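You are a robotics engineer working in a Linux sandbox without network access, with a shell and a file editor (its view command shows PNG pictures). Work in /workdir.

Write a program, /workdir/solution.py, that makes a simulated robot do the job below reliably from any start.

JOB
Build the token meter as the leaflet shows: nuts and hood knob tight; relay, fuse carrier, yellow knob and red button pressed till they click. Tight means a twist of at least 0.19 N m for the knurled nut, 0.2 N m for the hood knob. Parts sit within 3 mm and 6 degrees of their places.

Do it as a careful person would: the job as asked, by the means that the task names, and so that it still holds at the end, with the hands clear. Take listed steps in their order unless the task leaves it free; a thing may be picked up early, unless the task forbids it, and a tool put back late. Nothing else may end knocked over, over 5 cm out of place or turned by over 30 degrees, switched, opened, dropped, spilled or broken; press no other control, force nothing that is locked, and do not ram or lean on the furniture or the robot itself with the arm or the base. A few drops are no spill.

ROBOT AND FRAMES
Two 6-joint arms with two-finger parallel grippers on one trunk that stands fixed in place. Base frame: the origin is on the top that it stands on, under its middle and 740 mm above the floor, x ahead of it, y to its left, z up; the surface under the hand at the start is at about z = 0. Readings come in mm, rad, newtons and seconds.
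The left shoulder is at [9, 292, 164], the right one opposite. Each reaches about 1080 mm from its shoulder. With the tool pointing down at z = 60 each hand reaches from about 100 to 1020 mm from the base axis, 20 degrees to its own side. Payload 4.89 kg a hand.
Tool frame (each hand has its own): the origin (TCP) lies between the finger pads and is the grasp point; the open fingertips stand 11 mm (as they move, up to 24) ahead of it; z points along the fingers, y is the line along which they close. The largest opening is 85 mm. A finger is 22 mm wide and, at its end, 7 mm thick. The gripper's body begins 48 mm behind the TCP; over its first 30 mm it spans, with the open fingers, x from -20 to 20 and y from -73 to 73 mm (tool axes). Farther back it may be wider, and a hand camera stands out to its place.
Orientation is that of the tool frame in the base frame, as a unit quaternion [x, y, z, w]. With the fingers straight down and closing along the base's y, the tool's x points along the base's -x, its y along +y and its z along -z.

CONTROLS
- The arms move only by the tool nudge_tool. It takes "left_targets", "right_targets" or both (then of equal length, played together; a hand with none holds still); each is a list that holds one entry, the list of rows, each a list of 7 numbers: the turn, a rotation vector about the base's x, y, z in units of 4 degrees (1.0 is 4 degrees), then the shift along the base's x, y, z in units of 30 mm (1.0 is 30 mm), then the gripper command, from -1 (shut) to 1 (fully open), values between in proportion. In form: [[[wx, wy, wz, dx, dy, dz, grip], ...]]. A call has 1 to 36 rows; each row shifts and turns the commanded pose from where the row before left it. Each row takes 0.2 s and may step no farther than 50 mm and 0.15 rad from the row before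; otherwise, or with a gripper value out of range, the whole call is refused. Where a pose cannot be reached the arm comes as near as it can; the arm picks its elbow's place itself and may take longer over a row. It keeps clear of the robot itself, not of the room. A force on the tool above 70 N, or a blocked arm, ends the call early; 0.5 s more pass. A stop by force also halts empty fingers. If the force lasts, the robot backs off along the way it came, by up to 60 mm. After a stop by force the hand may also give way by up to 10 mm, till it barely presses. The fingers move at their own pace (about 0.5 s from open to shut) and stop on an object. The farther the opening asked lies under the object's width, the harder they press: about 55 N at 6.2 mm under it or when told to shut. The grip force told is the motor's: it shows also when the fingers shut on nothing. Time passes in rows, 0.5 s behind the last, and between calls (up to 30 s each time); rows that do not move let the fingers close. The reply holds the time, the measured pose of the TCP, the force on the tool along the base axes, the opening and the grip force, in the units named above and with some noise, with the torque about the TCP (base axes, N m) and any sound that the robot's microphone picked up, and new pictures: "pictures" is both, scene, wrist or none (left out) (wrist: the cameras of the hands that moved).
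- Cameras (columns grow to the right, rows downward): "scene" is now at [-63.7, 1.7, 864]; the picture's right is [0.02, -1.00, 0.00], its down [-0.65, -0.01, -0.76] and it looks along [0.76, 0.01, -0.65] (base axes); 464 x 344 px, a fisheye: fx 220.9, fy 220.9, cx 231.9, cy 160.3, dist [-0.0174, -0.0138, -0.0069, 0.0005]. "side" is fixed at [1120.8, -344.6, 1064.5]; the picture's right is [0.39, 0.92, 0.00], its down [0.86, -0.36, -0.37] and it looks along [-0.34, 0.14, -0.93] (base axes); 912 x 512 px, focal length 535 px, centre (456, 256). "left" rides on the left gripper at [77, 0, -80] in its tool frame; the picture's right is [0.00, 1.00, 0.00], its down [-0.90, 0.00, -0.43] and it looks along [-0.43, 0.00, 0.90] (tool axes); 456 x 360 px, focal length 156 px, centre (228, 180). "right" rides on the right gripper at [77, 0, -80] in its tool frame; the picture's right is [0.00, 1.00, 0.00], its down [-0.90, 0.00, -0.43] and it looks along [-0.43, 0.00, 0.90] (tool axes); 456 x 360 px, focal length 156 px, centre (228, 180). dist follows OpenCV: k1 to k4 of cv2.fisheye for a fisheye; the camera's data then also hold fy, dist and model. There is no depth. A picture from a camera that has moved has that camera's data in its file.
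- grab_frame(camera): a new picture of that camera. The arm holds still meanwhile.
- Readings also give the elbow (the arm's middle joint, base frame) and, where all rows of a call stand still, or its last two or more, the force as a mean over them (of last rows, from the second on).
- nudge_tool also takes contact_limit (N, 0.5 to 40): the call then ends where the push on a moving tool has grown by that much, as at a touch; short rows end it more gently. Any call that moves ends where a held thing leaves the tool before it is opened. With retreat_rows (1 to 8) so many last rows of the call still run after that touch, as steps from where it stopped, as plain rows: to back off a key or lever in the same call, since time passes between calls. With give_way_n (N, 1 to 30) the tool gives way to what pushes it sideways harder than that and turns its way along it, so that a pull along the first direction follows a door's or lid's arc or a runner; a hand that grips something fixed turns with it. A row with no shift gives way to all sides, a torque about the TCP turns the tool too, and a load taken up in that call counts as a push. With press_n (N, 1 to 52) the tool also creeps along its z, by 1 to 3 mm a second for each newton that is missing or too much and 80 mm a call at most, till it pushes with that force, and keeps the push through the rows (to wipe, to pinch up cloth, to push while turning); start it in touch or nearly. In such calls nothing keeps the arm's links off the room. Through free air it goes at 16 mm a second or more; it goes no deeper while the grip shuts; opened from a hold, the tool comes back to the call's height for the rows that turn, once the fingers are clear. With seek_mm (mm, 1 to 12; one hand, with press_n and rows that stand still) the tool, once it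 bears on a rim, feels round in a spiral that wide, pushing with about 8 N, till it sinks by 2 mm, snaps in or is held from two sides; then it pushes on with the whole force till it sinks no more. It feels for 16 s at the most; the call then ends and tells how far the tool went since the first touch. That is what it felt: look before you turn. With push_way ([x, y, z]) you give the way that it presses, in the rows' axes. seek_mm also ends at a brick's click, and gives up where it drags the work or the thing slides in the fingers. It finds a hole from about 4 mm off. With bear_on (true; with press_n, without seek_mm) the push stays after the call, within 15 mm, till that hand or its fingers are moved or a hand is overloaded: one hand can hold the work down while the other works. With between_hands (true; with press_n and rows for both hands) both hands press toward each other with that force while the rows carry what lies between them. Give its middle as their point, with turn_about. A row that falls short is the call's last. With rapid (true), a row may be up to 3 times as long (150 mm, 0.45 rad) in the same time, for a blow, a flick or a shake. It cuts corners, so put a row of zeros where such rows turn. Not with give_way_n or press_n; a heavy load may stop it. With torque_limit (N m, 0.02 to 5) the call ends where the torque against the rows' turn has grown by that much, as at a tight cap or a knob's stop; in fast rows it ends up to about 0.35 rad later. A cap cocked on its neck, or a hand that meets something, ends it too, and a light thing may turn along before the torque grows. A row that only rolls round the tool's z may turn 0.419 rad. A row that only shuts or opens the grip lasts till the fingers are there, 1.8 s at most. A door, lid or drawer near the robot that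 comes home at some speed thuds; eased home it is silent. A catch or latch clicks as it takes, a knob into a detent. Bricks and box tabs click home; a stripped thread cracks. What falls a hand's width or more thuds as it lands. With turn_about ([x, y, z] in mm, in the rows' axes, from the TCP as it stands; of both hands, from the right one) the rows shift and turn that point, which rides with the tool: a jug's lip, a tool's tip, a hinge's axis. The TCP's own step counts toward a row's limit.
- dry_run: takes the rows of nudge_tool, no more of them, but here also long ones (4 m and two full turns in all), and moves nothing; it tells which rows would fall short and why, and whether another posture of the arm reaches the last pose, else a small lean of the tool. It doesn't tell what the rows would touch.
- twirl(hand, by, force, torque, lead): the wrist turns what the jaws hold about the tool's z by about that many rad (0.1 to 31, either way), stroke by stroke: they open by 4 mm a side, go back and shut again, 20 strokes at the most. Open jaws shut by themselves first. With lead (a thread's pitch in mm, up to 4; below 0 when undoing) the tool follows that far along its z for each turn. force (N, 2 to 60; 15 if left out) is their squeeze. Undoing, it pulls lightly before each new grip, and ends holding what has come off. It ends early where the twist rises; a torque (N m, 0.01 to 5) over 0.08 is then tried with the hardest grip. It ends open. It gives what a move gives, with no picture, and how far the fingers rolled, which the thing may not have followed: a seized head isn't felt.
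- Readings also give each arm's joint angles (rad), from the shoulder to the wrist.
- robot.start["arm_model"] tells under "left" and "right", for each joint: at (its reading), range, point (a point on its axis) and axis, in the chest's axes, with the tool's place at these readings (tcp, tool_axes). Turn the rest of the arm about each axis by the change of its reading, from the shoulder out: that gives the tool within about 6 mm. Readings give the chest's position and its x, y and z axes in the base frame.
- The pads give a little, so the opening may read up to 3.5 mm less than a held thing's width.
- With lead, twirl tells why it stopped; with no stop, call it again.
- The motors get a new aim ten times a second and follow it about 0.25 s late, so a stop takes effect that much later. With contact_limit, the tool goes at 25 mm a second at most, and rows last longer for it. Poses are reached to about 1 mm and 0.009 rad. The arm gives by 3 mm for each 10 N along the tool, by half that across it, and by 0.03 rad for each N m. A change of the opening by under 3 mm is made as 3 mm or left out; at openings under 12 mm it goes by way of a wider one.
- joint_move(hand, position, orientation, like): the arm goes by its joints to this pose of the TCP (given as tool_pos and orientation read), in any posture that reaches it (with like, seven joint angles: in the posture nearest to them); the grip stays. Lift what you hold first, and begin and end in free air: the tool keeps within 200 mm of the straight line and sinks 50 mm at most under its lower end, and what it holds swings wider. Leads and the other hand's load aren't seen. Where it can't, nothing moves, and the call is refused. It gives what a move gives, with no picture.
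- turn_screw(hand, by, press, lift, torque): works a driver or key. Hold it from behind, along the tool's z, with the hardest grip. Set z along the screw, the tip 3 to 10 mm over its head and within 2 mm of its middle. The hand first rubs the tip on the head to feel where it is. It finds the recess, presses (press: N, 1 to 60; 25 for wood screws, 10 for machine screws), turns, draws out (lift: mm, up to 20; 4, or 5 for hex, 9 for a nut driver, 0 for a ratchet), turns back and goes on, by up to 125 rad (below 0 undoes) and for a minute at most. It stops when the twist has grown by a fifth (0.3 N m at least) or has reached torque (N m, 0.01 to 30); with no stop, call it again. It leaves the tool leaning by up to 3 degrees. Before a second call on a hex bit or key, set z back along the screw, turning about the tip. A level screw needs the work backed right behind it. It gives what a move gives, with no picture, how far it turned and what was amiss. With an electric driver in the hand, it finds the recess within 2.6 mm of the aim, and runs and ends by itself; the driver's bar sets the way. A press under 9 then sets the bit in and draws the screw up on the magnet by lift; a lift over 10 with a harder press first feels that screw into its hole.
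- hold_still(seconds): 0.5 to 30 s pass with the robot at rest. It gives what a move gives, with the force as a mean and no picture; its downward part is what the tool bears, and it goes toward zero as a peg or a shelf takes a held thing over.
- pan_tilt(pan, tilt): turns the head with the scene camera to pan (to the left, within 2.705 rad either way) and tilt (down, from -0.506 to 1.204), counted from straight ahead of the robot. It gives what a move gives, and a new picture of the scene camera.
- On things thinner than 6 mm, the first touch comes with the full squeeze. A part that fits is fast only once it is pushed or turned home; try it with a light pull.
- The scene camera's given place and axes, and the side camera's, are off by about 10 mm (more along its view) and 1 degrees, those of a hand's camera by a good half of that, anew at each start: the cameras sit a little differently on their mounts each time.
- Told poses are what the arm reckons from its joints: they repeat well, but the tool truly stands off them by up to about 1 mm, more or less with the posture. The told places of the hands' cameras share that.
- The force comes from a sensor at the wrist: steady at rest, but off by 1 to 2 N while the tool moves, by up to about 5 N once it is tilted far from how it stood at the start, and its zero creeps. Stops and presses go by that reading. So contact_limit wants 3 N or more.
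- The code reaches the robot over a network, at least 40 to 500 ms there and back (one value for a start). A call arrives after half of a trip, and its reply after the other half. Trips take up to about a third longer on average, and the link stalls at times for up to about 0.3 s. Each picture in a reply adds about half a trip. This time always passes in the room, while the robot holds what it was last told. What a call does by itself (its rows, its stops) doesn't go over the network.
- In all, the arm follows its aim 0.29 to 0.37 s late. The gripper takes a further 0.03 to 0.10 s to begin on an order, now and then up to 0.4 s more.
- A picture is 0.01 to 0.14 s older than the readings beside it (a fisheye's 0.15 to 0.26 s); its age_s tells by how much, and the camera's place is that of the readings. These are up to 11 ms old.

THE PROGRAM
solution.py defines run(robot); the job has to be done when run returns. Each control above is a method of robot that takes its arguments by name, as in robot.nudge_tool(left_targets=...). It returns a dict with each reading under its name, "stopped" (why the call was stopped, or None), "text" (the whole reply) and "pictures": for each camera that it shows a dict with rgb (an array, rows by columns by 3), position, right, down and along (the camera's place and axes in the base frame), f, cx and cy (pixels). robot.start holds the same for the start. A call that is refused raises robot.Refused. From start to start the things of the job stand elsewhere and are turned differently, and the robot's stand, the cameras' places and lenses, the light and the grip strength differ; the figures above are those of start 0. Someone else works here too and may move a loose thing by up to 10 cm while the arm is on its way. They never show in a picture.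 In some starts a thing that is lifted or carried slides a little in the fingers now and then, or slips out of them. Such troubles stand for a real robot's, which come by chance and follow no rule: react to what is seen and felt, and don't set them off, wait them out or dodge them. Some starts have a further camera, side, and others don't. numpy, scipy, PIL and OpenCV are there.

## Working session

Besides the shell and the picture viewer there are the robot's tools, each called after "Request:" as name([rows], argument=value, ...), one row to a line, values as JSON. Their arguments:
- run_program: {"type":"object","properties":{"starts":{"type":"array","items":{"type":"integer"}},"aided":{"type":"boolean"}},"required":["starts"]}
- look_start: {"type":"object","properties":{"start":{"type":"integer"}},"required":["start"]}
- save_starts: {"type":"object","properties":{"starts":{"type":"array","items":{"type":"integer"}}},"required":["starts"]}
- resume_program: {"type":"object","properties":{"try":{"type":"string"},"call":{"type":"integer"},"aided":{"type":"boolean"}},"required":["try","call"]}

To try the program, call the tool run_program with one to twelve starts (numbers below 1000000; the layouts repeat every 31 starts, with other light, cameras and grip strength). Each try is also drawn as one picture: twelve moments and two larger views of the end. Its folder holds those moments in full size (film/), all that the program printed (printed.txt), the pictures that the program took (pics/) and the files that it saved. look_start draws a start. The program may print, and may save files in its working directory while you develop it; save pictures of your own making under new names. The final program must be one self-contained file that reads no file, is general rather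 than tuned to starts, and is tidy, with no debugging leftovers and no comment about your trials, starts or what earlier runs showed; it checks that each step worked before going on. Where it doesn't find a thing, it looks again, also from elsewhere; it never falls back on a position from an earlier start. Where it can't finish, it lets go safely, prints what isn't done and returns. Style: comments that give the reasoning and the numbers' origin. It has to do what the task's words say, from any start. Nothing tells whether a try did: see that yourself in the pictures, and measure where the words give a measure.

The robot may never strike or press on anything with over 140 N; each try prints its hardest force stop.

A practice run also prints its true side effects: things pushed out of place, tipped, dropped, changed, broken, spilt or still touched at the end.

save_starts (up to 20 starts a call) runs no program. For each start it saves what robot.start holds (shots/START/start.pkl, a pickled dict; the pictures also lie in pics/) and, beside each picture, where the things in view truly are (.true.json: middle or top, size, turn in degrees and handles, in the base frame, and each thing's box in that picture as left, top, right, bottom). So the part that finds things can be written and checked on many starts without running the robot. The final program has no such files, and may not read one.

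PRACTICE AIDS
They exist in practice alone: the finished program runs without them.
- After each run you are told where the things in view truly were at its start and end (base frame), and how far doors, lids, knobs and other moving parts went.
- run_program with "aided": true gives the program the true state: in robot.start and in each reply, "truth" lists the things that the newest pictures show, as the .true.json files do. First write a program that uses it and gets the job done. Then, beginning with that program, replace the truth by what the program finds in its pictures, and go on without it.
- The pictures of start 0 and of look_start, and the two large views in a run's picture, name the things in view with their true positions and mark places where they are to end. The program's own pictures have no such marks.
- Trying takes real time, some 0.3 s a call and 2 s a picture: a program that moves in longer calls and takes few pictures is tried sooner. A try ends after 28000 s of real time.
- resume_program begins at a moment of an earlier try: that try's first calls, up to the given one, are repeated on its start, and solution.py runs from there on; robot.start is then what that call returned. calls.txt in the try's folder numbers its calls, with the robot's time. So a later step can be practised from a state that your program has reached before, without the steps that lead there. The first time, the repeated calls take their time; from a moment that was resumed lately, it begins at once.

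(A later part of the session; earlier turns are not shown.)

```bash
cd /workdir && cat src/m1_geometry.py src/m2_parts.py
```

```text
"""Builds the token meter in the leaflet's order, guided by the hand cameras and the wrist forces.

Lengths are in mm, angles in degrees, forces in N. A pose is a 4 x 4 matrix.
"""
import functools
import itertools
import math
from dataclasses import dataclass, field

import cv2
import numpy as np
from scipy.spatial.transform import Rotation


class Trouble(Exception):
    """A step did not work out. The message says what was seen or felt."""


# ---------------------------------------------------------------- geometry

def pose(position=(0, 0, 0), axes=np.eye(3)):
    T = np.eye(4)
    T[:3, :3], T[:3, 3] = axes, position
    return T


def turn(axis, angle):
    return pose(axes=Rotation.from_euler(axis, angle, degrees=True).as_matrix())


def shift(x=0.0, y=0.0, z=0.0):
    return pose((x, y, z))


def flat(x, y, yaw=0.0, z=0.0):
    return shift(x, y, z) @ turn('z', yaw)


def nudged(T, step):
    """T shifted along its own axes by step[:3] and turned about them by step[3:]."""
    return T @ pose(step[:3], Rotation.from_rotvec(np.radians(step[3:])).as_matrix())


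def change(A, B):
    """The step by which A is nudged to B."""
    T = inv(A) @ B
    return np.r_[T[:3, 3], Rotation.from_matrix(T[:3, :3]).as_rotvec(degrees=True)]


def inv(T):
    return np.linalg.inv(T)


def apply(T, points):
    return np.asarray(points, float) @ T[:3, :3].T + T[:3, 3]


def unit(v):
    return v / np.maximum(np.linalg.norm(v, axis=-1, keepdims=True), 1e-9)


def yaw_of(T):
    return math.degrees(math.atan2(T[1, 0], T[0, 0]))


def apart(A, B):
    """Distance and angle between two poses."""
    return (np.linalg.norm(A[:3, 3] - B[:3, 3]),
            math.degrees(Rotation.from_matrix(A[:3, :3].T @ B[:3, :3]).magnitude()))


def box(x, y, size_x, size_y, z0, z1):
    """An upright box, as its lowest and its highest corner."""
    return (x - size_x / 2, y - size_y / 2, z0, x + size_x / 2, y + size_y / 2, z1)


def loop(x, y, size_x, size_y, z):
    """The four sides of a level rectangle."""
    corners = [(x + i * size_x / 2, y + j * size_y / 2, z)
               for i, j in ((-1, -1), (1, -1), (1, 1), (-1, 1))]
    return [(corners[k - 1], corners[k]) for k in range(4)]


def box_lines(b):
    outline = ((b[0] + b[3]) / 2, (b[1] + b[4]) / 2, b[3] - b[0], b[4] - b[1])
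    low, high = loop(*outline, b[2]), loop(*outline, b[5])
    return low + high + [(a[0], c[0]) for a, c in zip(low, high)]


def walls(x, y, size_x, size_y, thick, z0, z1):
    """The four boxes that make an open frame."""
    dx, dy = (size_x - thick) / 2, (size_y - thick) / 2
    return ([box(x + s * dx, y, thick, size_y, z0, z1) for s in (-1, 1)]
            + [box(x, y + s * dy, size_x, thick, z0, z1) for s in (-1, 1)])


# ---------------------------------------------------------------- the parts

class Shape:
    """What a camera can see of a thing.

    boxes and upright rods (x, y, radius, z0, z1) are solids with sharp edges; fill are boxes that
    only hide; lines and level rings (x, y, radius, z) are further edges.
    """

    def __init__(self, boxes=(), rods=(), lines=(), rings=(), fill=()):
        self.boxes = np.array([*boxes, *fill], float).reshape(-1, 6)
        self.rods = np.array(rods, float).reshape(-1, 5)
        self.lines = np.array([*(line for b in boxes for line in box_lines(b)), *lines], float)
        self.rings = [*rings, *((x, y, r, z) for x, y, r, *ends in rods for z in ends)]

    def edges(self, eye, spacing):
        """Points along the edges as seen from eye, and the edges' directions there."""
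        lines = list(self.lines)
        for x, y, r, *ends in self.rods:
            d = eye[:2] - (x, y)
            if np.hypot(*d) > 1.2 * r:
                for s in (-1, 1):
                    a = math.atan2(d[1], d[0]) + s * math.acos(r / np.hypot(*d))
                    lines.append(np.array([(x + r * math.cos(a), y + r * math.sin(a), z)
                                           for z in ends]))
        points, tangents = [], []
        for a, b in lines:
            count = round(np.linalg.norm(b - a) / spacing)
            points.append(np.linspace(a, b, count + 2)[1:-1])
            tangents.append(np.tile(unit(b - a), (count, 1)))
        for x, y, r, z in self.rings:
            a = np.linspace(0, 2 * np.pi, max(8, round(2 * np.pi * r / spacing)), endpoint=False)
            points.append(np.c_[x + r * np.cos(a), y + r * np.sin(a), 0 * a + z])
            tangents.append(np.c_[-np.sin(a), np.cos(a), 0 * a])
        return np.vstack(points), np.vstack(tangents)

    def depths(self, eye, rays, grow=0.0):
        """After how many of its lengths each ray from the eye meets each solid, grown by that much."""
        rays = np.where(np.abs(rays) < 1e-9, 1e-9, rays)[:, None]
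        a, b = (self.boxes[:, :3] - grow - eye) / rays, (self.boxes[:, 3:] + grow - eye) / rays
        centres = self.rods[:, :2] - eye[:2]
        level = (rays[..., :2] ** 2).sum(-1)
        middle = (rays[..., :2] * centres).sum(-1) / level
        miss = ((centres ** 2).sum(-1) - (self.rods[:, 2] + grow) ** 2) / level
        half = np.sqrt(np.maximum(middle ** 2 - miss, 0))
        c, d = ((self.rods[:, k] + s * grow - eye[2]) / rays[..., 2] for k, s in ((3, -1), (4, 1)))
        enter = np.c_[np.minimum(a, b).max(-1), np.maximum(middle - half, np.minimum(c, d))]
        leave = np.c_[np.maximum(a, b).min(-1), np.minimum(middle + half, np.maximum(c, d))]
        return np.where(np.maximum(enter, 0) < leave, enter, np.inf)

    def hides(self, eye, points, grow=-0.15):
        """Whether the solids stand between the eye and each point."""
        return (self.depths(eye, points - eye, grow) < 1).any(-1)


@dataclass(frozen=True)
class Grip:
    """Fingers that close along an axis of the part, with their tips so high above its foot."""
    axis: str
    width: float
    tips: float
    x: float = 0.0
    y: float = 0.0


@dataclass(eq=False)
class Kind:
    """A kind of part. Its frame lies in the middle of its foot, as it stands in the meter."""
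    name: str
    paints: tuple           # that of the shape's first solid, and that of the others
    size: tuple
    shape: Shape
    grips: tuple = ()       # the first one leaves room for the fingers inside the meter
    turns: tuple = (0, 180)  # yaws at which it is the same
    bulk: list = None       # boxes to keep clear of

    def __post_init__(self):
        self.bulk = self.bulk or [box(0, 0, *self.size[:2], 0, self.size[2])]


def block(name, paint, size, tips):
    """A plug-in block with a lead-in bevel round its foot."""
    x, y, z = size
    lines = loop(0, 0, x - 2.4, y - 2.4, 0)
    return Kind(name, (paint, paint), size, Shape([box(0, 0, x, y, 1.2, z)], lines=lines),
                (Grip('x', x, tips), Grip('y', y, tips)))


def knob(name, paint, width, height, tips):
    return Kind(name, (paint, paint), (width, width, height),
                Shape(rods=[(0, 0, width / 2, 0, height)]), (Grip('y', width, tips),), ROUND)


ROUND = tuple(range(0, 360, 15))
STUDS = ((15, 30), (95, 46))
SHAFT, POST, ROD = (-88, 0), (-25, 0), (100, -3)
RIMS = ((-90, -42, 40.4, 34.4), (-45, -42, 24.2, 30.2), (-8, -42, 16.2, 28.2))
STANDOFFS = ((-104, 56), (-36, 56), (-104, 24), (-36, 24))

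PLATE = Kind('back plate', ('grey', 'grey'), (248, 158, 8), Shape(
    [box(0, 0, 248, 158, 0, 8)]
    + [box(i * 115.3, j * 70.2, 5.6, 5.6, 8, 19.6) for i in (-1, 1) for j in (-1, 1)],
    [(*at, 4.15, 8, 16) for at in STANDOFFS] + [(*at, 1.8, 16, 22.5) for at in STANDOFFS[:3]]
    + [(*at, 3, 8, 48) for at in STUDS]
    + [(*SHAFT, 6.6, 8, 16), (*SHAFT, 3, 16, 84), (*POST, 3.7, 8, 64), (*POST, 3, 64, 82),
       (*ROD, 6.2, 8, 14), (*ROD, 3, 14, 84)],
    [line for x, y, a, b in RIMS
     for line in box_lines(box(x, y, a, b, 8, 16)) + loop(x, y, a - 3, b - 3, 16)],
    fill=[wall for rim in RIMS for wall in walls(*rim, 1.5, 8, 16)]),
    turns=(0,),
    bulk=[box(0, 0, 248, 158, 0, 24), *(box(*at, 8, 8, 0, 50) for at in STUDS),
          *(box(*at, 8, 8, 0, 86) for at in (SHAFT, POST, ROD))])

TRANSFORMER = Kind('transformer', ('black', 'yellow'), (36, 30, 32), Shape(
    [box(0, 0, 36, 30, 0, 26)], lines=loop(0, 0, 18, 29.5, 32),
    fill=[box(0, 0, 18, 29.5, 26, 31.5)]), (Grip('x', 36, 11), Grip('y', 30, 14)))
BOARD = Kind('timer board', ('green', 'black'), (80, 44, 26), Shape(
    [box(0, 0, 80, 44, 0, 2), box(0, 0, 41, 21, 2, 26), box(-31.3, 0, 9, 14, 2, 4)],
    [(31, -5, 2.5, 2, 11), (31, -13, 2.5, 2, 11)],
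    rings=[(x + 70, y - 40, 2.8, 2) for x, y in STANDOFFS[:3]]),
    (Grip('x', 41, 13), Grip('y', 21, 10)), (0,),
    [box(0, 0, 80, 44, 0, 3), box(0, 0, 41, 21, 0, 26), box(31, -9, 5, 13, 0, 11)])
RELAY = block('relay', 'blue', (20, 26, 32), 19)
FUSE = block('fuse carrier', 'red', (12, 24, 30), 16)
TRACK = Kind('token track', ('white', 'white'), (100, 42, 24), Shape(
    [box(0, 0, 60, 42, 0, 12), box(-40, 0, 20, 42, 0, 24), box(40, 0, 20, 42, 0, 24)],
    [(-18, -12, 2, 12, 19), (4, -12, 2, 12, 19)],
    rings=[(-40, -8, 3.5, 24), (40, 8, 3.5, 24), (12, 9, 7.5, 12)]),
    (Grip('y', 42, 2), Grip('x', 20, 14, 40), Grip('x', 20, 14, -40)), (0,),
    [box(0, 0, 100, 42, 0, 12), box(-40, 0, 20, 42, 0, 24), box(40, 0, 20, 42, 0, 24)])
MAGNET = knob('magnet', 'black', 14, 18, 8.5)
RAIL = Kind('gauge rail', ('brass', 'brass'), (36, 12, 11), Shape(
    [box(0, 0, 36, 12, 0, 11)], rings=[(x, 0, 2.4, 11) for x in (-11, 11)]),
    (Grip('y', 12, 2), Grip('x', 36, 2)))
COVER = Kind('track cover', ('orange', 'orange'), (100, 42, 18), Shape(
    [box(0, 0, 28, 12, 4, 18)], lines=loop(0, 0, 100, 42, 4),
    rings=[(-40, -8, 3.5, 4), (40, 8, 3.5, 4)]),
    (Grip('y', 12, 6), Grip('x', 28, 6)), bulk=[box(0, 0, 100, 42, 0, 4), box(0, 0, 28, 12, 0, 18)])
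NUT = Kind('knurled nut', ('brass', 'black'), (24.8, 24.8, 15), Shape(
    rods=[(0, 0, 12.2, 6, 15), (0, 0, 7, 0, 6), (0, 0, 3.4, -0.1, 15.1)]),
    (Grip('y', 24.8, 7),), ROUND)
CUP = Kind('cash cup', ('green', 'green'), (80, 44, 40), Shape(
    lines=loop(0, 0, 80, 44, 0) + loop(0, 0, 80, 44, 40) + loop(0, 0, 76, 40, 40),
    fill=[box(0, 0, 80, 44, 0, 2), *walls(0, 0, 80, 44, 2, 0, 40)]),
    (Grip('y', 44, 15), Grip('y', 44, 26), Grip('x', 80, 24)))
HOOD = Kind('hood', ('beige', 'grey'), (244, 154, 81), Shape(
    [box(0, 0, 244, 154, 0, 61), box(36, 0, 28, 54, 61, 81)],
    lines=loop(-70, 40, 50, 28, 61) + loop(36, 0, 4.8, 29.5, 81),
    rings=[(*at, 4.5, 61) for at in (SHAFT, POST, ROD)]),
    (Grip('x', 30, 63, 36),), (0,), [box(0, 0, 244, 154, 0, 61), box(36, 0, 30, 56, 0, 81)])
HOOD_KNOB = knob('hood knob', 'black', 26.6, 18, 5)
BUTTON = knob('red button', 'red', 18, 18, 5)
MINUTES_KNOB = knob('yellow knob', 'yellow', 24.4, 18, 5)

# The leaflet is an A3 board that leans back by 30 degrees from the front edge of a flat foot.
LEAFLET_BOARD = shift(97, 0, 7) @ turn('y', -30)
LEAFLET = Kind('leaflet', ('grey', 'grey'), (198, 420, 265), Shape(
    [box(0, 0, 198, 420, 0, 5)],
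    lines=[apply(LEAFLET_BOARD @ turn('y', -90), side) for side in loop(148.5, 0, 297, 420, 0)],
    fill=[box(91 - 0.577 * z, 0, 12, 412, z - 16, z) for z in range(18, 265, 20)]),
    turns=(0,), bulk=[box(0, 0, 198, 420, 0, 6), box(-25, 0, 120, 256, 0, 90)])


@dataclass(eq=False)
class Thing:
    kind: Kind
    pose: np.ndarray
    fitted: bool = False

    def solids(self):
        board = [(self.pose @ LEAFLET_BOARD, [box(-1, 0, 6, 424, 0, 298)])]
        return [(self.pose, self.kind.bulk), *(board if self.kind is LEAFLET else [])]


@dataclass
class Step:
    """A part, its place in the plate's frame, and how far above that it first meets its seat."""
    kind: Kind
    place: np.ndarray
    entry: float
    finish: str = 'set'
    engaged: float = 0.0


STEPS = [
    Step(TRANSFORMER, shift(-90, -42, 8), 8),
    Step(BOARD, shift(-70, 40, 16), 8),
    Step(RELAY, shift(-45, -42, 8), 9, 'click', 8),
    Step(FUSE, shift(-8, -42, 8), 9, 'click', 8),
    Step(TRACK, shift(55, 38, 8), 42),
    Step(MAGNET, shift(67, 47, 13), 7),
    Step(RAIL, shift(48, 26, 20), 8),
    Step(COVER, shift(55, 38, 32), 18),
    Step(NUT, shift(*STUDS[0], 36), 12, 'screw', 6.5),
    Step(NUT, shift(*STUDS[1], 36), 12, 'screw', 6.5),
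    Step(CUP, shift(62, -42, 8), 6),
    Step(HOOD, shift(0, 0, 8), 20),
    Step(HOOD_KNOB, shift(*POST, 69), 14, 'screw', 7),
    Step(BUTTON, shift(*ROD, 72), 13, 'click', 7),
    Step(MINUTES_KNOB, shift(*SHAFT, 72), 13, 'click', 7),
]
```

```bash
cd /workdir && cat src/m3_edges.py src/m4_planning.py
```

```text
# ---------------------------------------------------------------- fitting edges in pictures

def sample(image, pixels):
    """The colours at any array of picture positions, interpolated."""
    count = pixels.size // 2
    grid = np.resize((pixels - 0.5).astype(np.float32), (count // 1024 + 1, 1024, 2))
    found = cv2.remap(image, grid, None, cv2.INTER_LINEAR, borderMode=cv2.BORDER_REPLICATE)
    return found.reshape(-1, 3)[:count].reshape(*pixels.shape[:-1], 3)


def edge_offsets(image, pixels, normals, reach):
    """How far along each normal the best edge lies, and how much it is to be trusted (0 to 1)."""
    steps = np.arange(-reach - 1.0, reach + 1.01, 0.5)
    line = pixels[:, None] + steps[:, None] * normals[:, None]
    along = (normals[:, ::-1] * (1, -1))[:, None]
    profile = sum(sample(image, line + k * along) for k in (-1, 0, 1)) / 3
    slope = np.linalg.norm(profile[:, 2:] - profile[:, :-2], axis=-1)
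    low, middle, high = slope[:, :-2], slope[:, 1:-1], slope[:, 2:]
    at = steps[2:-2]
    peaks = np.where((middle >= low) & (middle > high), middle, 0)
    best = np.arange(len(pixels)), (peaks * np.exp(-(at / reach) ** 2)).argmax(1)
    low, middle, high = low[best], middle[best], high[best]
    vertex = np.clip(0.25 * (high - low) / np.maximum(2 * middle - low - high, 1e-3), -0.5, 0.5)
    # The grain alone gives slopes of about 5 grey levels a pixel.
    return at[best[1]] + vertex, np.clip((peaks[best] - 5) / 20, 0, 1)


def hand_shape(gap):
    """The fingers, their slanting links and the palm, as they stand in the camera's way."""
    g, t = gap / 2, fingertip(gap)
    links = [box(0, s * y, 39, 17, z - 8, z + 8)
             for s in (-1, 1) for y, z in np.linspace((13, -78), (g + 8, t - 45), 5)]
    outer = [box(0, s * (g + 36), 27, 44, -100, t - 52) for s in (-1, 1)]
    return Shape(fill=finger_boxes(gap) + links + outer + [box(0, 0, 60, 76, -90, -66)])


def pad_edges(gap):
    """The sharp edges of the two pads that face the camera."""
    g, t = gap / 2 + 0.13, fingertip(gap) + 0.65
    return Shape(lines=[line for s in (-1, 1) for a, b in [(s * g, s * (g + 6.7))] for line in (
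        ((11, a, t - 37.5), (11, a, t - 3)), ((11, b, t - 37.5), (11, b, t - 3)),
        ((11, a, t - 37.5), (11, b, t - 37.5)), ((11, a, t - 3), (11, b, t - 3)),
        ((-11, a, t - 37.5), (-11, a, t - 3)), ((-8, a, t), (8, a, t)))])


class View:
    """The newest picture of a hand's camera."""

    def __init__(self, hand):
        picture = hand.reply['pictures'][hand.side]
        self.rgb = picture['rgb'].astype(np.float32)
        self.focal, self.centre = picture['f'], np.array([picture['cx'], picture['cy']])
        axes = np.array([picture[name] for name in ('right', 'down', 'along')]).T
        self.told = pose(picture['position'], Rotation.from_matrix(axes).as_matrix())
        self.hand, self.tool, self.gap = hand, hand.tool, hand.gap
        self.fingers = hand_shape(self.gap)

    def colours(self):
        return Colours(self.rgb, silhouette(self, self.tool, self.fingers.boxes))

    @property
    def camera(self):
        return self.told @ self.hand.mount

    def project(self, points):
        camera = self.camera
        local = (points - camera[:3, 3]) @ camera[:3, :3]
        return self.focal * local[..., :2] / np.maximum(local[..., 2:], 1) + self.centre

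    def shows(self, points, screens):
        """Whether each point lies in the picture and behind none of the (pose, shape) screens."""
        shown = (np.abs(self.project(points) - self.centre) < self.centre - 4).all(-1)
        for T, shape in screens:
            back = inv(T)
            shown[shown] = ~shape.hides(apply(back, self.camera[:3, 3]),
                                        apply(back, points[shown]), 0.8)
        return shown

    def edge_points(self, shape, T, screens):
        """The visible edge points of a shape in the pose T, their pixels and their normals."""
        eye = apply(inv(T), self.camera[:3, 3])
        points, tangents = shape.edges(eye, 2 * np.linalg.norm(eye) / self.focal)
        shown = ~shape.hides(eye, points) & self.shows(apply(T, points), screens)
        points, tangents = points[shown], tangents[shown]
        pixels = self.project(apply(T, points))
        along = unit(self.project(apply(T, points + 0.1 * tangents)) - pixels)
        return points, pixels, along[:, ::-1] * (1, -1)


def align(sights, spread, reaches):
    """Finds the numbers with which the edges of shapes fall on the edges in pictures.

    sights(numbers) lists (view, shape, pose, screens). The numbers start at 0 and are expected
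    within spread. Each round looks for edges within its reach, in pixels. Returns the numbers
    and the share of the visible edges that was found.
    """
    numbers, prior = np.zeros(len(spread)), 0.25 / np.square(spread)
    for reach in reaches:
        varied = [sights(numbers + step) for step in 0.01 * np.eye(len(numbers))]
        slopes, found = [], []
        for k, (view, shape, T, screens) in enumerate(sights(numbers)):
            points, pixels, normals = view.edge_points(shape, T, screens)
            if len(points):
                moved = np.array([view.project(apply(other[k][2], points)) for other in varied])
                slopes.append(((moved - pixels) * normals).sum(-1).T / 0.01)
                found.append(edge_offsets(view.rgb, pixels, normals, reach))
        if not slopes:
            return numbers, 0.0
        slopes, (offsets, trust), step = np.vstack(slopes), np.hstack(found), 0 * numbers
        for _ in range(6):
            weights = trust / (1 + ((offsets - slopes @ step) / (0.25 * reach)) ** 2)
            step = np.linalg.solve(slopes.T @ (slopes * weights[:, None]) + np.diag(prior),
                                   slopes.T @ (weights * offsets) - prior * numbers)
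        numbers = numbers + step
    return numbers, float(np.mean(trust * (np.abs(offsets - slopes @ step) < 0.7)))


# ---------------------------------------------------------------- reach and clearance

DOWN = turn('y', 180)   # fingers straight down, camera on the robot's side
CLEAR = 3.0             # least room between the hand and a thing that it is not to touch


def fingertip(gap):
    """How far the tips stand ahead of the TCP: they swing on links, 11 mm open, 24 mm shut."""
    return math.sqrt(57.5 ** 2 - (gap / 2 - 5.5) ** 2) - 33


def finger_boxes(gap):
    """The pad with its narrower end, its backing and the link behind it, in the tool frame."""
    g, t = gap / 2, fingertip(gap)
    return [b for s in (-1, 1) for b in (box(0, s * (g + 3.5), 22, 7, t - 38, t - 3),
                                         box(0, s * (g + 3.5), 16, 7, t - 3, t),
                                         box(0, s * (g + 10.5), 16, 7, t - 38, t - 7),
                                         box(0, s * (g + 16), 27, 32, t - 58, t - 38))]


# The gripper's body, its neck and the camera, each with some 3 mm to spare.
HAND_BOXES = [box(0, 0, 44, 150, -100, -47), box(0, 0, 120, 90, -160, -77),
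              box(70, 0, 66, 48, -121, -79)]


def arm_posture(side, tools):
    """Solves the arm for a stack of tool poses.

    Returns its links as (start, end, radius), the wrist's roll and the slack to its nearest limit.
    The lengths and side offsets are those of robot.start['arm_model'].
    """
    inward = 1.0 if side == 'right' else -1.0
    base = np.array([60.0, -420.0 * inward, 164.0])
    x, z, tcp = tools[:, :3, 0], tools[:, :3, 2], tools[:, :3, 3]
    wrist = tcp - 242 * z
    d = wrist - base
    radius = np.hypot(d[:, 0], d[:, 1])
    swing = np.arctan2(d[:, 1], d[:, 0]) - inward * np.arcsin(134 / np.maximum(radius, 134))
    ahead = np.c_[np.cos(swing), np.sin(swing), 0 * swing]
    across = np.c_[-np.sin(swing), np.cos(swing), 0 * swing]
    axis = unit(np.cross(z, across))
    knuckle = wrist - 100 * axis
    out, up = ((knuckle - base) * ahead).sum(1), knuckle[:, 2] - base[2]
    span = np.hypot(out, up)
    bend = np.arccos(np.clip((span ** 2 + 425 ** 2 - 392 ** 2) / (2 * 425 * span), -1, 1))
    rise = (np.arctan2(up, out) + bend)[:, None]
    elbow = base + 425 * (np.cos(rise) * ahead + np.sin(rise) * (0, 0, 1))
    roll = np.degrees(np.arctan2(-(x * np.cross(z, axis)).sum(1), -(x * axis).sum(1)))
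    # Near full stretch (817) the elbow drops fast, and the wrist rolls 175 degrees at most.
    slack = np.minimum(np.minimum(span - 250, 812 - span), 2 * (172 - np.abs(roll)))
    n = inward * across
    links = [(base + 138 * n, elbow + 138 * n, 78), (elbow + 10 * n, elbow + 150 * n, 76),
             (elbow + 7 * n, knuckle - 127 * n, 44), (knuckle - 135 * n, knuckle, 50),
             (knuckle - 15 * axis, wrist, 50), (wrist - 15 * z, tcp - 140 * z, 48)]
    return links, roll, slack


class Solids:
    """Boxes in any pose, gathered from (pose, boxes) pairs."""

    def __init__(self, groups):
        boxes = [(T, np.array(b, float)) for T, group in groups for b in group]
        self.centres = np.array([apply(T, (b[:3] + b[3:]) / 2) for T, b in boxes])
        self.axes = np.array([T[:3, :3] for T, _ in boxes])
        self.halves = np.array([(b[3:] - b[:3]) / 2 for _, b in boxes])

    def lowest(self, frames):
        """The lowest height of these boxes as they ride on each of the frames."""
        up = frames[:, 2, :3]
        hang = (np.abs(up @ self.axes) * self.halves[:, None]).sum(-1)
        return (self.centres @ up.T - hang).min(0) + frames[:, 2, 3]

    def distance_to_points(self, points):
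        local = (points.reshape(-1, 3) - self.centres[:, None]) @ self.axes
        outside = np.maximum(np.abs(local) - self.halves[:, None], 0)
        return np.sqrt((outside ** 2).sum(-1).min(0)).reshape(points.shape[:-1])

    def distance_to_solids(self, others, frames):
        """A lower bound on the distance to the others, as they ride on each of the frames."""
        least = np.full(len(frames), np.inf)
        for centre, axes, half in zip(others.centres, others.axes, others.halves):
            at, axes = frames[:, :3, :3] @ centre + frames[:, :3, 3], frames[:, :3, :3] @ axes
            d = self.centres - at[:, None]
            mixed = np.abs(axes.transpose(0, 2, 1)[:, None] @ self.axes)
            there = np.abs(d @ axes) - half - np.einsum('nbij,bj->nbi', mixed, self.halves)
            here = np.abs(np.einsum('nbi,bij->nbj', d, self.axes)) - self.halves - half @ mixed
            gaps = [(np.maximum(side, 0) ** 2).sum(-1) for side in (there, here)]
            least = np.minimum(least, np.sqrt(np.maximum(*gaps).min(1)))
        return least


def clearance(side, tools, gap, room, load=(), mat=0.0):
    """Room left round the arm, the hand and its load at each tool pose; below 0 out of reach."""
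    tools = np.reshape(tools, (-1, 4, 4))
    links, _, least = arm_posture(side, tools)
    reaches = least > 0
    if reaches.any():
        hand = Solids([(np.eye(4), finger_boxes(gap) + HAND_BOXES), *load])
        free = np.minimum(room.distance_to_solids(hand, tools[reaches]),
                          hand.lowest(tools[reaches]) - mat)
        for start, end, radius in links:
            count = 16 if np.linalg.norm(end[0] - start[0]) > 200 else 4
            points = np.linspace(start[reaches], end[reaches], count)
            distance = np.minimum(room.distance_to_points(points), points[..., 2] + 20)
            free = np.minimum(free, distance.min(0) - radius)
        least[reaches] = np.minimum(least[reaches], free)
    return least


def to_chart(side, tool):
    """A tool pose as position, lean and yaw, with the yaw counted on through the wrist's range.

    A straight line in these six numbers never winds the wrist past its stop.
    """
    z = tool[:3, 2]
    lean = unit(np.array([z[1], -z[0], 0.0])) * math.acos(np.clip(-z[2], -1, 1))
    yaw = yaw_of(pose(axes=Rotation.from_rotvec(-lean).as_matrix()) @ tool @ DOWN)
    rough = -arm_posture(side, tool[None])[1][0]
    return np.r_[tool[:3, 3], np.degrees(lean[:2]), rough + (yaw - rough + 180) % 360 - 180]


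def from_chart(points):
    lean = Rotation.from_rotvec(np.radians(np.c_[points[:, 3:5], np.zeros(len(points))]))
    tools = np.tile(np.eye(4), (len(points), 1, 1))
    tools[:, :3, :3] = (lean * Rotation.from_euler('z', points[:, 5:], degrees=True)).as_matrix()
    tools[:, :3, 3] = points[:, :3]
    return tools @ DOWN


def steps_between(a, b, stride, twist):
    """Even steps from a to b on the chart, without a itself."""
    count = max(np.linalg.norm((b - a)[:3]) / stride, np.linalg.norm((b - a)[3:]) / twist, 1)
    return np.linspace(a, b, math.ceil(count) + 1)[1:]


def route(side, start, goal, gap, room, load=()):
    """Corners on the chart of a free way from start to goal, or None.

    The wanted room grows with the distance from either end, so the hand leaves and arrives
    closely but travels well above everything.
    """
    a, b = to_chart(side, start), to_chart(side, goal)
    at_ends = np.clip(clearance(side, [start, goal], gap, room, load) - 1, 0, CLEAR)

    def is_free(corners, wanted):
        for p, q in zip(corners, corners[1:]):
            points = steps_between(p, q, 12, 4)
            way = [np.linalg.norm(points - end, axis=1) for end in (a, b)]
            need = np.minimum(np.minimum(*(c + 0.12 * w for c, w in zip(at_ends, way))), wanted)
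            if (clearance(side, from_chart(points), gap, room, load) < need).any():
                return False
        return True

    def raised(p, z):
        return np.r_[p[:2], max(p[2], z), p[3:]]

    def drawn_in(p, z):
        return raised(p, z) - (0.4 * max(z - p[2], 0), 0, 0, 0, 0, 0)

    def candidates():
        if np.linalg.norm((a - b)[:2]) < 60 or min(a[2], b[2]) > 150:
            yield [a, b]
        for z in (160, 200, 130, 250, 310):
            yield [a, raised(a, z), raised(b, z), b]
            yield [a, drawn_in(a, z), drawn_in(b, z), b]
        random = np.random.default_rng(0)
        for _ in range(150):
            p, q = (end + random.normal((0, 0, 50, 0, 0, 0), (25, 25, 30, 6, 6, 10))
                    for end in (a, b))
            middle = random.normal(raised((a + b) / 2, 220), (60, 60, 50, 10, 10, 25))
            yield [a, p, middle, q, b]

    for wanted in (20, 2 * CLEAR):
        for corners in candidates():
            if is_free(corners, wanted):
                return corners
    return None
```

```bash
cd /workdir && cat src/m5_grasps.py src/m6_hand.py
```

```text
# ---------------------------------------------------------------- choosing grasps

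SIDES = ('right', 'left')
LEANS = sorted(range(-55, 56, 5), key=abs)
PLAY = 10.0   # how much wider than a part the fingers open to pass it


@dataclass(eq=False)
class Grasp:
    """A hand's tool pose in the frame of the part that it holds."""
    side: str
    tool: np.ndarray
    width: float
    lean: float

    @property
    def gap(self):
        return min(self.width + PLAY, 85.0)

    def load(self, kind):
        return [(inv(self.tool), kind.bulk)]


def tool_for(grip, yaw, lean):
    """The tool pose for a grip, leaning about the closing line so that the pads stay flat."""
    a = math.radians(abs(lean))
    # The pad's end has cut corners; this is how far they hang below a point 8 mm up the pad.
    hang = max(8 * math.cos(a) + 8 * math.sin(a), 5 * math.cos(a) + 11 * math.sin(a))
    return (flat(grip.x, grip.y, yaw + (90 if grip.axis == 'x' else 0), grip.tips + hang)
            @ turn('y', lean) @ DOWN @ shift(z=8 - fingertip(grip.width)))


def upright(T):
    return T[2, 2] > 0.7


def extent(kind, T):
    """The lowest and highest corner of the box round a part in the pose T."""
    x, y, z = kind.size
    corners = apply(T, list(itertools.product((-x / 2, x / 2), (-y / 2, y / 2), (0, z))))
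    return corners.min(0), corners.max(0)


def resting(kind, T):
    """The part turned as in T, with its middle over the origin and its underside at z = 0."""
    low, high = extent(kind, T)
    return shift(*(-(low + high)[:2] / 2), -low[2]) @ T


def stance(kind, T):
    """Splits a resting part's pose into a level frame under its middle and the pose in that."""
    level_axis = T[:3, 0] if abs(T[2, 2]) > 0.7 else T[:3, 2]
    heading = turn('z', math.degrees(math.atan2(level_axis[1], level_axis[0])))
    rest = resting(kind, inv(heading) @ T)
    return T @ inv(rest), rest


def grasps_on(kind, rest, leans, sides=SIDES, grips=None):
    """Grasps from above on a part that rests so, the most upright first."""
    yaws = (0, 180)
    if upright(rest):
        grips = grips or kind.grips
    else:
        x, y, z = 2 * extent(kind, rest)[1] * (1, 1, 0.5)
        grips = grips or [Grip(axis, width, max(2, z - 16)) for axis, width in (('y', y), ('x', x))]
    if kind.turns == ROUND and abs(rest[2, 2]) > 0.7:
        yaws = ROUND
    return [Grasp(side, inv(rest) @ tool_for(grip, yaw, lean), grip.width, lean)
            for lean in leans for side in sides for grip in grips for yaw in yaws
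            if grip.width < 81]


def grasp_clearance(kind, grasp, poses, room):
    """For each pose of the part, the least room while the hand comes down to this grasp."""
    hand = Solids([(np.eye(4), finger_boxes(grasp.gap) + HAND_BOXES)])
    passes = Solids([(np.eye(4), kind.bulk)]).distance_to_solids(hand, grasp.tool[None])[0] > 0.5
    tools = np.reshape(poses, (-1, 4, 4)) @ grasp.tool
    least = np.where(passes & (hand.lowest(tools) > 1), np.inf, -1)
    for height in (0, 20, 40):
        left = least > 0
        if left.any():
            # To grasp, the fingertips may come right down to the mat.
            there = clearance(grasp.side, shift(z=height) @ tools[left], grasp.gap, room, mat=-20)
            least[left] = np.minimum(least[left], there)
    return least


def workable(kind, grasp, poses, room, need=CLEAR):
    return grasp_clearance(kind, grasp, poses, room) > need


def fitting_choices(kind, place, room):
    """Grasps that can put a part in its place, each with the pose in which the part then ends."""
    # Only the hood has play enough to go on from a leaning hand, or from the far arm.
    grasps = (grasps_on(kind, np.eye(4), (0, -10, 10, -20, 20, -30, 30)) if kind is HOOD
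              else grasps_on(kind, np.eye(4), (0,), ['right'], kind.grips[:1]))
    for grasp in grasps:
        if kind.turns == ROUND:
            ends = [place @ tool_for(kind.grips[0], 0, 0) @ inv(grasp.tool)]
        else:
            ends = [place @ turn('z', yaw) for yaw in kind.turns]
        for end in ends:
            tools = [shift(z=z) @ end @ grasp.tool for z in (0, 90)]
            if (clearance(grasp.side, tools, grasp.width, room) > 2 * CLEAR).all():
                yield grasp, end
                break


def righting_choices(kind, rest, sides):
    """Grasps that lean by about 45 degrees, each with the rest a quarter turn nearer upright."""
    x, y, z = 2 * extent(kind, rest)[1] * (1, 1, 0.5)
    quarter = -90 if rest[0, 2] > 0.7 else 90
    after = resting(kind, turn('y', quarter) @ rest)
    # A little toward the end that comes up, so that the fingers end clear of the mat.
    grip = Grip('y', y, max(2, z / 2 - 10), math.copysign(x / 8, -quarter))
    for lean, side, (yaw, sign) in itertools.product((45, 52, 38), sides, ((0, 1), (180, -1))):
        tool = tool_for(grip, yaw, sign * math.copysign(lean, -quarter))
        if y + PLAY < 85:
            yield Grasp(side, inv(rest) @ tool, y, lean), after


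def free_spots(kind, rest, room, near):
    """Poses in which the part would rest on open mat, the nearest first."""
    places = sorted(itertools.product(range(580, 960, 30), range(-640, 260, 30)),
                    key=lambda at: math.dist(at, near))
    spots = np.array([flat(x, y, yaw) for x, y in places for yaw in range(0, 360, 30)]) @ rest
    return spots[room.distance_to_solids(Solids([(np.eye(4), kind.bulk)]), spots) > 22]


class Transfers:
    """Plans how a part gets to its place.

    A part that lies on its side, or where no fitting grasp reaches it, is first set down on a
    spot from which the rest can be done.
    """

    def __init__(self, thing, fits, room):
        self.kind, self.start, self.fits, self.room = thing.kind, thing.pose, fits, room
        self.near = (thing.pose[:2, 3] + 2 * fits[0][1][:2, 3]) / 3
        self.spots, self.destinations = {}, {}

    def moves(self, rest, leans, sides):
        """Grasps on the part as it rests, each with the rest in which it can set the part down."""
        plain = [(grasp, rest) for grasp in grasps_on(self.kind, rest, leans, sides)]
        return plain if upright(rest) else [*righting_choices(self.kind, rest, sides), *plain]

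    def onward(self, rest, stops):
        """Grasps from which the part reaches its place with that many more stops on the mat."""
        if stops:
            return (grasp for grasp, after in self.moves(rest, (0, -20, 20), ['right'])
                    if self.destination(grasp, after, stops - 1) is not None)
        return (grasp for grasp, _ in self.fits if upright(rest))

    def destination(self, grasp, rest, stops):
        """The nearest spot that this grasp can serve and an onward grasp can take from."""
        key = (grasp.side, grasp.tool.tobytes(), rest.tobytes(), stops)
        if key not in self.destinations:
            self.destinations[key] = next(self.handovers(grasp, rest, stops), None)
        return self.destinations[key]

    def handovers(self, grasp, rest, stops):
        if next(self.onward(rest, stops), None) is None:
            return
        if rest.tobytes() not in self.spots:
            self.spots[rest.tobytes()] = free_spots(self.kind, rest, self.room, self.near)
        spots = self.spots[rest.tobytes()]
        for chunk in np.array_split(spots, len(spots) // 200 + 1):
            # With room to spare, since the part will not end exactly on the spot.
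            chunk = chunk[workable(self.kind, grasp, chunk, self.room, 2 * CLEAR)]
            for second in self.onward(rest, stops) if len(chunk) else ():
                yield from chunk[workable(self.kind, second, chunk, self.room, 3 * CLEAR)]

    def options(self):
        """Next transfers, the best first: a grasp, where it leads, and whether that is the place."""
        rest = stance(self.kind, self.start)[1]
        for grasp, end in self.fits:
            if upright(rest) and workable(self.kind, grasp, self.start, self.room)[0]:
                yield grasp, end, True
        moves = self.moves(rest, LEANS, SIDES)
        room_left = [grasp_clearance(self.kind, grasp, self.start, self.room)[0]
                     for grasp, _ in moves]
        for needs in ((3 * CLEAR, CLEAR), (0.5,)):
            for stops, need in itertools.product(range(3), needs):
                for (grasp, after), left in zip(moves, room_left):
                    spot = self.destination(grasp, after, stops) if left > need else None
                    if spot is not None:
                        yield grasp, spot, False


# ---------------------------------------------------------------- one hand

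class Hand:
    """Moves one arm and keeps its last readings."""

    def __init__(self, robot, side):
        self.robot, self.side = robot, side
        self.opening = 85.0
        self.mount = np.eye(4)   # how the camera truly sits, seen from where it is told to be
        self.load = []
        self.read(robot.start, halted=True)

    def read(self, reply, halted=False):
        self.reply = reply
        axes = Rotation.from_quat(reply[f'{self.side}_orientation']).as_matrix()
        self.tool = pose(reply[f'{self.side}_tool_pos'], axes)
        self.gap = reply[f'{self.side}_finger_gap']
        self.force = np.array(reply[f'{self.side}_ft_force'])
        if halted:
            self.aim = self.tool
        return reply

    def send(self, tools, **options):
        """Runs through the poses, one row each. Returns why it stopped early, or None."""
        tools = list(tools)
        while tools:
            rows, last = [], self.aim
            for tool in tools[:36]:
                spin = Rotation.from_matrix(tool[:3, :3] @ last[:3, :3].T).as_rotvec(degrees=True)
                step = tool[:3, 3] - last[:3, 3]
                rows.append([*(spin / 4).tolist(), *(step / 30).tolist(), self.opening / 42.5 - 1])
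                last = tool
            tools = tools[36:]
            now = {key: value for key, value in options.items() if key != 'pictures' or not tools}
            reply = self.robot.nudge_tool(**{f'{self.side}_targets': [rows]}, **now)
            self.aim = last
            self.read(reply, halted=bool(reply['stopped']) or 'press_n' in options)
            if reply['stopped']:
                return reply['stopped']
        return None

    def line(self, goal, stride):
        a, b = to_chart(self.side, self.aim), to_chart(self.side, goal)
        return list(from_chart(steps_between(a, b, stride, 6)))

    def move(self, goal, stride=20, **options):
        return self.send(self.line(goal, stride), **options)

    def rise(self, height, stride=10, **options):
        return self.move(shift(z=height) @ self.aim, stride, **options)

    def lower(self, height, limit=5):
        """Goes straight down till the TCP is at that height or the hand feels a touch."""
        return self.rise(height - self.tool[2, 3], 2, contact_limit=limit)

    def grip(self, opening):
        self.opening = min(max(opening, 0.0), 85.0)
        self.send([self.aim] * 2)

    def settle(self, goal, stride=8):
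        """Goes to the goal and makes up for the miss. The joints step by about 1 mm at the tool."""
        self.move(goal, stride)
        for _ in range(3):
            if np.hypot(*(goal - self.tool)[:2, 3]) < 0.55 and apart(self.tool, goal)[1] < 0.6:
                break
            self.move(nudged(self.aim, 0.8 * change(self.tool, goal)))
        note('settle', _, (self.tool - goal)[:3, 3], apart(self.tool, goal)[1])  #D

    def travel(self, goal, room, **options):
        """Goes to the goal by a way that is clear of the room."""
        corners = route(self.side, self.aim, goal, max(self.gap, self.opening), room, self.load)
        if corners is None:
            raise Trouble(f'the {self.side} hand has no free way to {goal[:3, 3].round()}')
        tools = []
        for a, b in zip(corners, corners[1:]):
            # The arm follows 0.3 s late and would cut a corner at which the rows do not wait.
            leg = list(from_chart(steps_between(a, b, 25 if self.load else 35, 6)))
            tools += leg + leg[-1:]
        stopped = self.send(tools, **options)
        if stopped:
            raise Trouble(f'the {self.side} hand was stopped on its way: {stopped}')

    def look(self, goal, room):
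        self.travel(goal, room, pictures='wrist')
        return View(self)
```

```bash
cd /workdir && cat src/m6a_colour.py src/m7_bench.py
```

```text
# ---------------------------------------------------------------- finding things by colour

# Each paint from shade to glare, as a camera shows it where it shows the mat like MAT.
MAT = (97, 148, 190)
PAINTS = {
    'grey': ((35, 42, 45), (110, 128, 133), (250, 255, 255)),
    'white': ((110, 122, 126), (255, 255, 255)),
    'beige': ((55, 60, 52), (183, 190, 172), (255, 255, 242)),
    'black': ((0, 2, 6), (6, 18, 34), (50, 60, 70)),
    'green': ((3, 20, 8), (15, 75, 35), (50, 135, 85), (120, 165, 150)),
    'blue': ((0, 12, 60), (10, 48, 135), (50, 122, 215), (160, 208, 253)),
    'red': ((70, 10, 15), (190, 40, 45), (253, 180, 190)),
    'orange': ((110, 55, 20), (225, 145, 55), (250, 205, 150)),
    'brass': ((35, 35, 12), (107, 88, 25), (225, 195, 100), (250, 245, 215)),
    'yellow': ((70, 65, 15), (225, 215, 70), (255, 255, 190)),
}


def tones(rgb, mat):
    """Two colour ratios and the lightness against the mat. Adding 40 calms the dark pixels."""
    logs = np.log(np.asarray(rgb, np.float32) + 40)
    light = logs.mean(-1) - np.log(np.float32(mat) + 40).mean()
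    return np.array([logs[..., 0] - logs[..., 1], logs[..., 1] - logs[..., 2], light / 3])


def likeness(seen, wanted, width):
    """From 0 to 1, how near each seen tone comes to any of the wanted ones."""
    miss = functools.reduce(np.minimum, (sum((a - b) ** 2 for a, b in zip(seen, tone))
                                         for tone in wanted))
    return 1 / (1 + (miss / width ** 2) ** 2)


def covered(pixels, size):
    """A mask of the convex hull round these pixels."""
    hull = cv2.convexHull(np.ascontiguousarray(pixels, np.int32))
    return cv2.fillConvexPoly(np.zeros(size, np.uint8), hull, 1) > 0


class Colours:
    """For each pixel of a picture, how much speaks for a paint and against the mat."""

    def __init__(self, rgb, fingers):
        # Glare and shade change the mat's colour, but smoothly, while things have sharp outlines.
        logs = np.log(cv2.GaussianBlur(rgb, (0, 0), 1.2) + 40)
        slope = np.hypot(cv2.Sobel(logs, -1, 1, 0), cv2.Sobel(logs, -1, 0, 1)).max(-1) / 8
        blue = (logs[..., 2:] - logs[..., :2] > (0.12, 0.04)).all(-1) & (rgb[..., 2] > 50)
        smooth = np.uint8(blue & (slope < 0.02) & ~fingers)
        patches = cv2.connectedComponents(smooth, connectivity=4)[1]
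        areas = np.r_[0, np.bincount(patches.ravel())[1:]]
        self.bare = (areas > max(0.1 * areas.max(), 300))[patches]
        self.table, mat = np.ones(self.bare.shape, bool), np.float32(MAT)
        if self.bare.any():
            self.table = covered(np.argwhere(self.bare)[:, ::-1], self.bare.shape)
            mat = np.median(rgb[self.bare], 0)
        self.table &= ~fingers
        local = mat
        weights = np.float32(self.bare)
        for size in ((81, 81), (25, 25)):
            local = ((cv2.blur(rgb * weights[..., None], size) + 0.03 * local)
                     / (cv2.blur(weights, size)[..., None] + 0.03))
        self.tones = tones(cv2.GaussianBlur(rgb, (3, 3), 0.6), mat)
        shades = (tones(local * shade, mat) for shade in (0.5, 0.65, 0.8, 1, 1.1))
        self.mat = likeness(self.tones, shades, 0.08)
        self.known = {}

    def evidence(self, paint):
        if paint not in self.known:
            marks = PAINTS[paint]
            scale = np.vstack([np.linspace(a, b, 6) for a, b in zip(marks, marks[1:])])
            like = likeness(self.tones, tones(scale, MAT).T, 0.14)
            found = like - self.mat - 0.3 * (1 - like) * (1 - self.mat)
            self.known[paint] = np.where(self.bare, np.minimum(found, -0.5), found)
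        return self.known[paint]


def silhouette(view, T, boxes):
    """The pixels that these boxes cover, and two more all round."""
    mask = np.zeros(view.rgb.shape[:2], bool)
    for b in boxes:
        ends = np.array(box_lines(b))
        points = apply(T, np.linspace(ends[:, 0], ends[:, 1], 12).reshape(-1, 3))
        points = points[apply(inv(view.camera), points)[:, 2] > 5]
        if len(points):
            mask |= covered(view.project(points), mask.shape)
    return cv2.dilate(np.uint8(mask), np.ones((5, 5), np.uint8)) > 0


class Search:
    """Looks for one kind of thing in some views, where the other things leave them open."""

    def __init__(self, kind, views, others):
        self.kind, self.views, self.images = kind, views, []
        for view in views:
            shown = view.colours.table.copy()
            for T, boxes in (solid for thing in others for solid in thing.solids()):
                shown &= ~silhouette(view, T, boxes)
            layers = [shown * view.colours.evidence(paint) for paint in kind.paints]
            self.images.append(np.float32(np.dstack([*layers, shown])))

    def read(self, k, points):
        """The evidence for both paints, and whether the place is shown at all."""
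        view = self.views[k]
        pixels = view.project(points)
        inside = (np.abs(pixels - view.centre) < view.centre).all(-1, keepdims=True)
        return sample(self.images[k], pixels) * inside

    def leads(self, area, height):
        """Places at that height where the paints gather in all views, the strongest first."""
        grid = np.stack(np.meshgrid(*(np.arange(*ends, 4.0) for ends in area), [height]), -1)[:, :, 0]
        read = np.array([self.read(k, grid) for k in range(len(self.views))])
        found = read[..., :2].max(-1).sum(0) / (read[..., 2].sum(0) + 0.5)
        width = np.ptp(self.kind.shape.edges(np.zeros(3), 5)[0], axis=0)[:2].mean()
        found = cv2.GaussianBlur(np.maximum(found, 0), (0, 0), width / 16)
        while found.max() > 0.02:
            place = grid.reshape(-1, 3)[found.argmax()]
            yield place
            found[np.linalg.norm(grid - place, axis=-1) < width / 2 + 18] = 0

    def contrast(self, T, offsets=np.zeros((1, 3))):
        """For each offset from the pose T, how much more paint lies in the outline than round it.

        It is near 1 for a perfect match, and near 0 on bare mat or inside a larger patch.
        """
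        shape, size = self.kind.shape, np.array(self.kind.size)
        middle, rim = size * (0, 0, 0.5), 2.5 + 0.04 * size.max()
        radius = np.linalg.norm(size) / 2 + rim
        grid = np.mgrid[-radius:radius:0.6 * rim, -radius:radius:0.6 * rim].reshape(2, -1).T
        sums = np.zeros((2, 2, len(offsets)))
        for k, view in enumerate(self.views):
            eye = apply(inv(T), view.camera[:3, 3])
            across = np.linalg.svd([middle - eye])[2][1:]
            rays = middle - eye + grid @ across
            inner, outer = shape.depths(eye, rays), shape.depths(eye, rays, rim)
            hit = np.isfinite(inner.min(1))
            for j, (depths, chosen) in enumerate(((inner, hit), (outer, np.isfinite(outer.min(1)) & ~hit))):
                depths = depths[chosen]
                points = apply(T, eye + rays[chosen] * depths.min(1, keepdims=True))
                read = self.read(k, points + offsets[:, None])
                paint = np.where(depths.argmin(1) > 0, read[..., 1], read[..., 0])
                sums[j] += np.array([paint.sum(1), read[..., 2].sum(1)]) / max(len(points), 1)
        # What is hardly shown must not score high.
        inside, around = sums[:, 0] / (sums[:, 1] + 0.25)
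        return (inside - around) / 2

    def improve(self, level, rest, span, yaws, rises=(0,)):
        """The best contrast among shifts and turns of the level frame, and that frame."""
        ticks = np.linspace(-span, span, 7)
        offsets = np.array(list(itertools.product(ticks, ticks, rises)))
        scores = np.array([self.contrast(level @ turn('z', yaw) @ rest, offsets) for yaw in yaws])
        i, j = np.unravel_index(scores.argmax(), scores.shape)
        return scores[i, j], shift(*offsets[j]) @ level @ turn('z', yaws[i]), rest

    def candidates(self, area, rests, count=3):
        """The poses in which the part, resting in one of these ways, matches best."""
        kind, rough = self.kind, []
        span = 0.25 * max(kind.size) + 4
        for rest in rests:
            yaws = np.arange(0, 360 / (len(kind.turns) if rest[2, 2] > 0.99 else 1), 15)
            for place in itertools.islice(self.leads(area, 0.6 * extent(kind, rest)[1][2]), 6):
                rough.append(self.improve(flat(*place[:2]), rest, span, yaws))
        for _, level, rest in sorted(rough, key=lambda found: -found[0])[:count]:
            for scale in (2, 4, 8):
                score, level, _ = self.improve(level, rest, span / scale, np.arange(-24, 25, 12) / scale)
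            yield level @ rest, score


# ---------------------------------------------------------------- what stands where

def as_seen(view, step, T):
    """The pose that looks to the view as T would look to its camera moved by that step."""
    return view.camera @ inv(nudged(view.camera, step)) @ T


def calibrate_on_fingers(hand, views):
    """Finds how the camera sits on the hand from where it sees the pads."""
    def fit(mount, spread, reaches):
        hand.mount = mount
        step, share = align(lambda x: [(v, pad_edges(v.gap), as_seen(v, x, v.tool), ())
                                         for v in views], spread, reaches)
        return share, nudged(mount, step)

    starts = itertools.product(range(-12, 13, 4), range(-12, 13, 4), range(-18, 19, 9))
    rough = max((fit(shift(*start), (8, 8, 12, 0.1, 0.1, 0.1), (6, 4, 2)) for start in starts),
                key=lambda found: found[0])
    share, hand.mount = fit(rough[1], (8, 8, 12, 0.6, 0.6, 0.6), (2, 1.5, 1.5))
    note('mount', hand.side, six(hand.mount), share)  #D


class Bench:
    """The leaflet, the plate and the parts, as they were last seen."""

    def __init__(self):
        self.leaflet = self.plate = None
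        self.things = []

    def room(self, *without):
        return Solids([solid for t in (self.leaflet, *self.things) if t not in without
                       for solid in t.solids()])

    def screens(self, view, thing):
        """What may hide the thing in that view."""
        near = [t for t in self.things if t is not thing and t.kind.size[2] > 0
                and apart(t.pose, thing.pose)[0] < 60 + max(t.kind.size) + max(thing.kind.size)]
        return [(view.tool, view.fingers), *((t.pose, t.kind.shape) for t in near)]

    def refine(self, thing, views, reaches=(6, 4, 3, 2, 1.5, 1.5)):
        """Fits a part that rests on the mat. Returns its pose and the share of its edges found."""
        level, rest = stance(thing.kind, thing.pose)
        level = flat(*level[:2, 3], yaw_of(level))
        screens = [self.screens(view, thing) for view in views]
        x, share = align(lambda x: [(view, thing.kind.shape, level @ flat(*x) @ rest, hiding)
                                    for view, hiding in zip(views, screens)], (5, 5, 5, 0.3), reaches)
        note('refine', thing.kind.name, x, share)  #D
        return level @ flat(*x) @ rest, share

    def refine_meter(self, view):
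        """Fits the plate with all that is on it as one body.

        The arm's reckoning is off by up to 1 mm, differently in each posture, so the meter is
        measured anew from where the hand is to work.
        """
        fitted = [t for t in self.things if t.fitted]
        guides = [t for t in fitted if t.kind in (PLATE, HOOD)]
        screens = [self.screens(view, t) for t in guides]
        plate = self.plate.pose

        def moved(x, T):
            return plate @ flat(*x) @ inv(plate) @ T

        x, share = align(lambda x: [(view, t.kind.shape, moved(x, t.pose), hiding)
                                    for t, hiding in zip(guides, screens)],
                         (1, 1, 0.3, 0.1), (4, 2.5, 1.5, 1.5))
        for t in fitted:
            t.pose = moved(x, t.pose)
        note('meter', x, share, six(self.plate.pose))  #D
        return share
```

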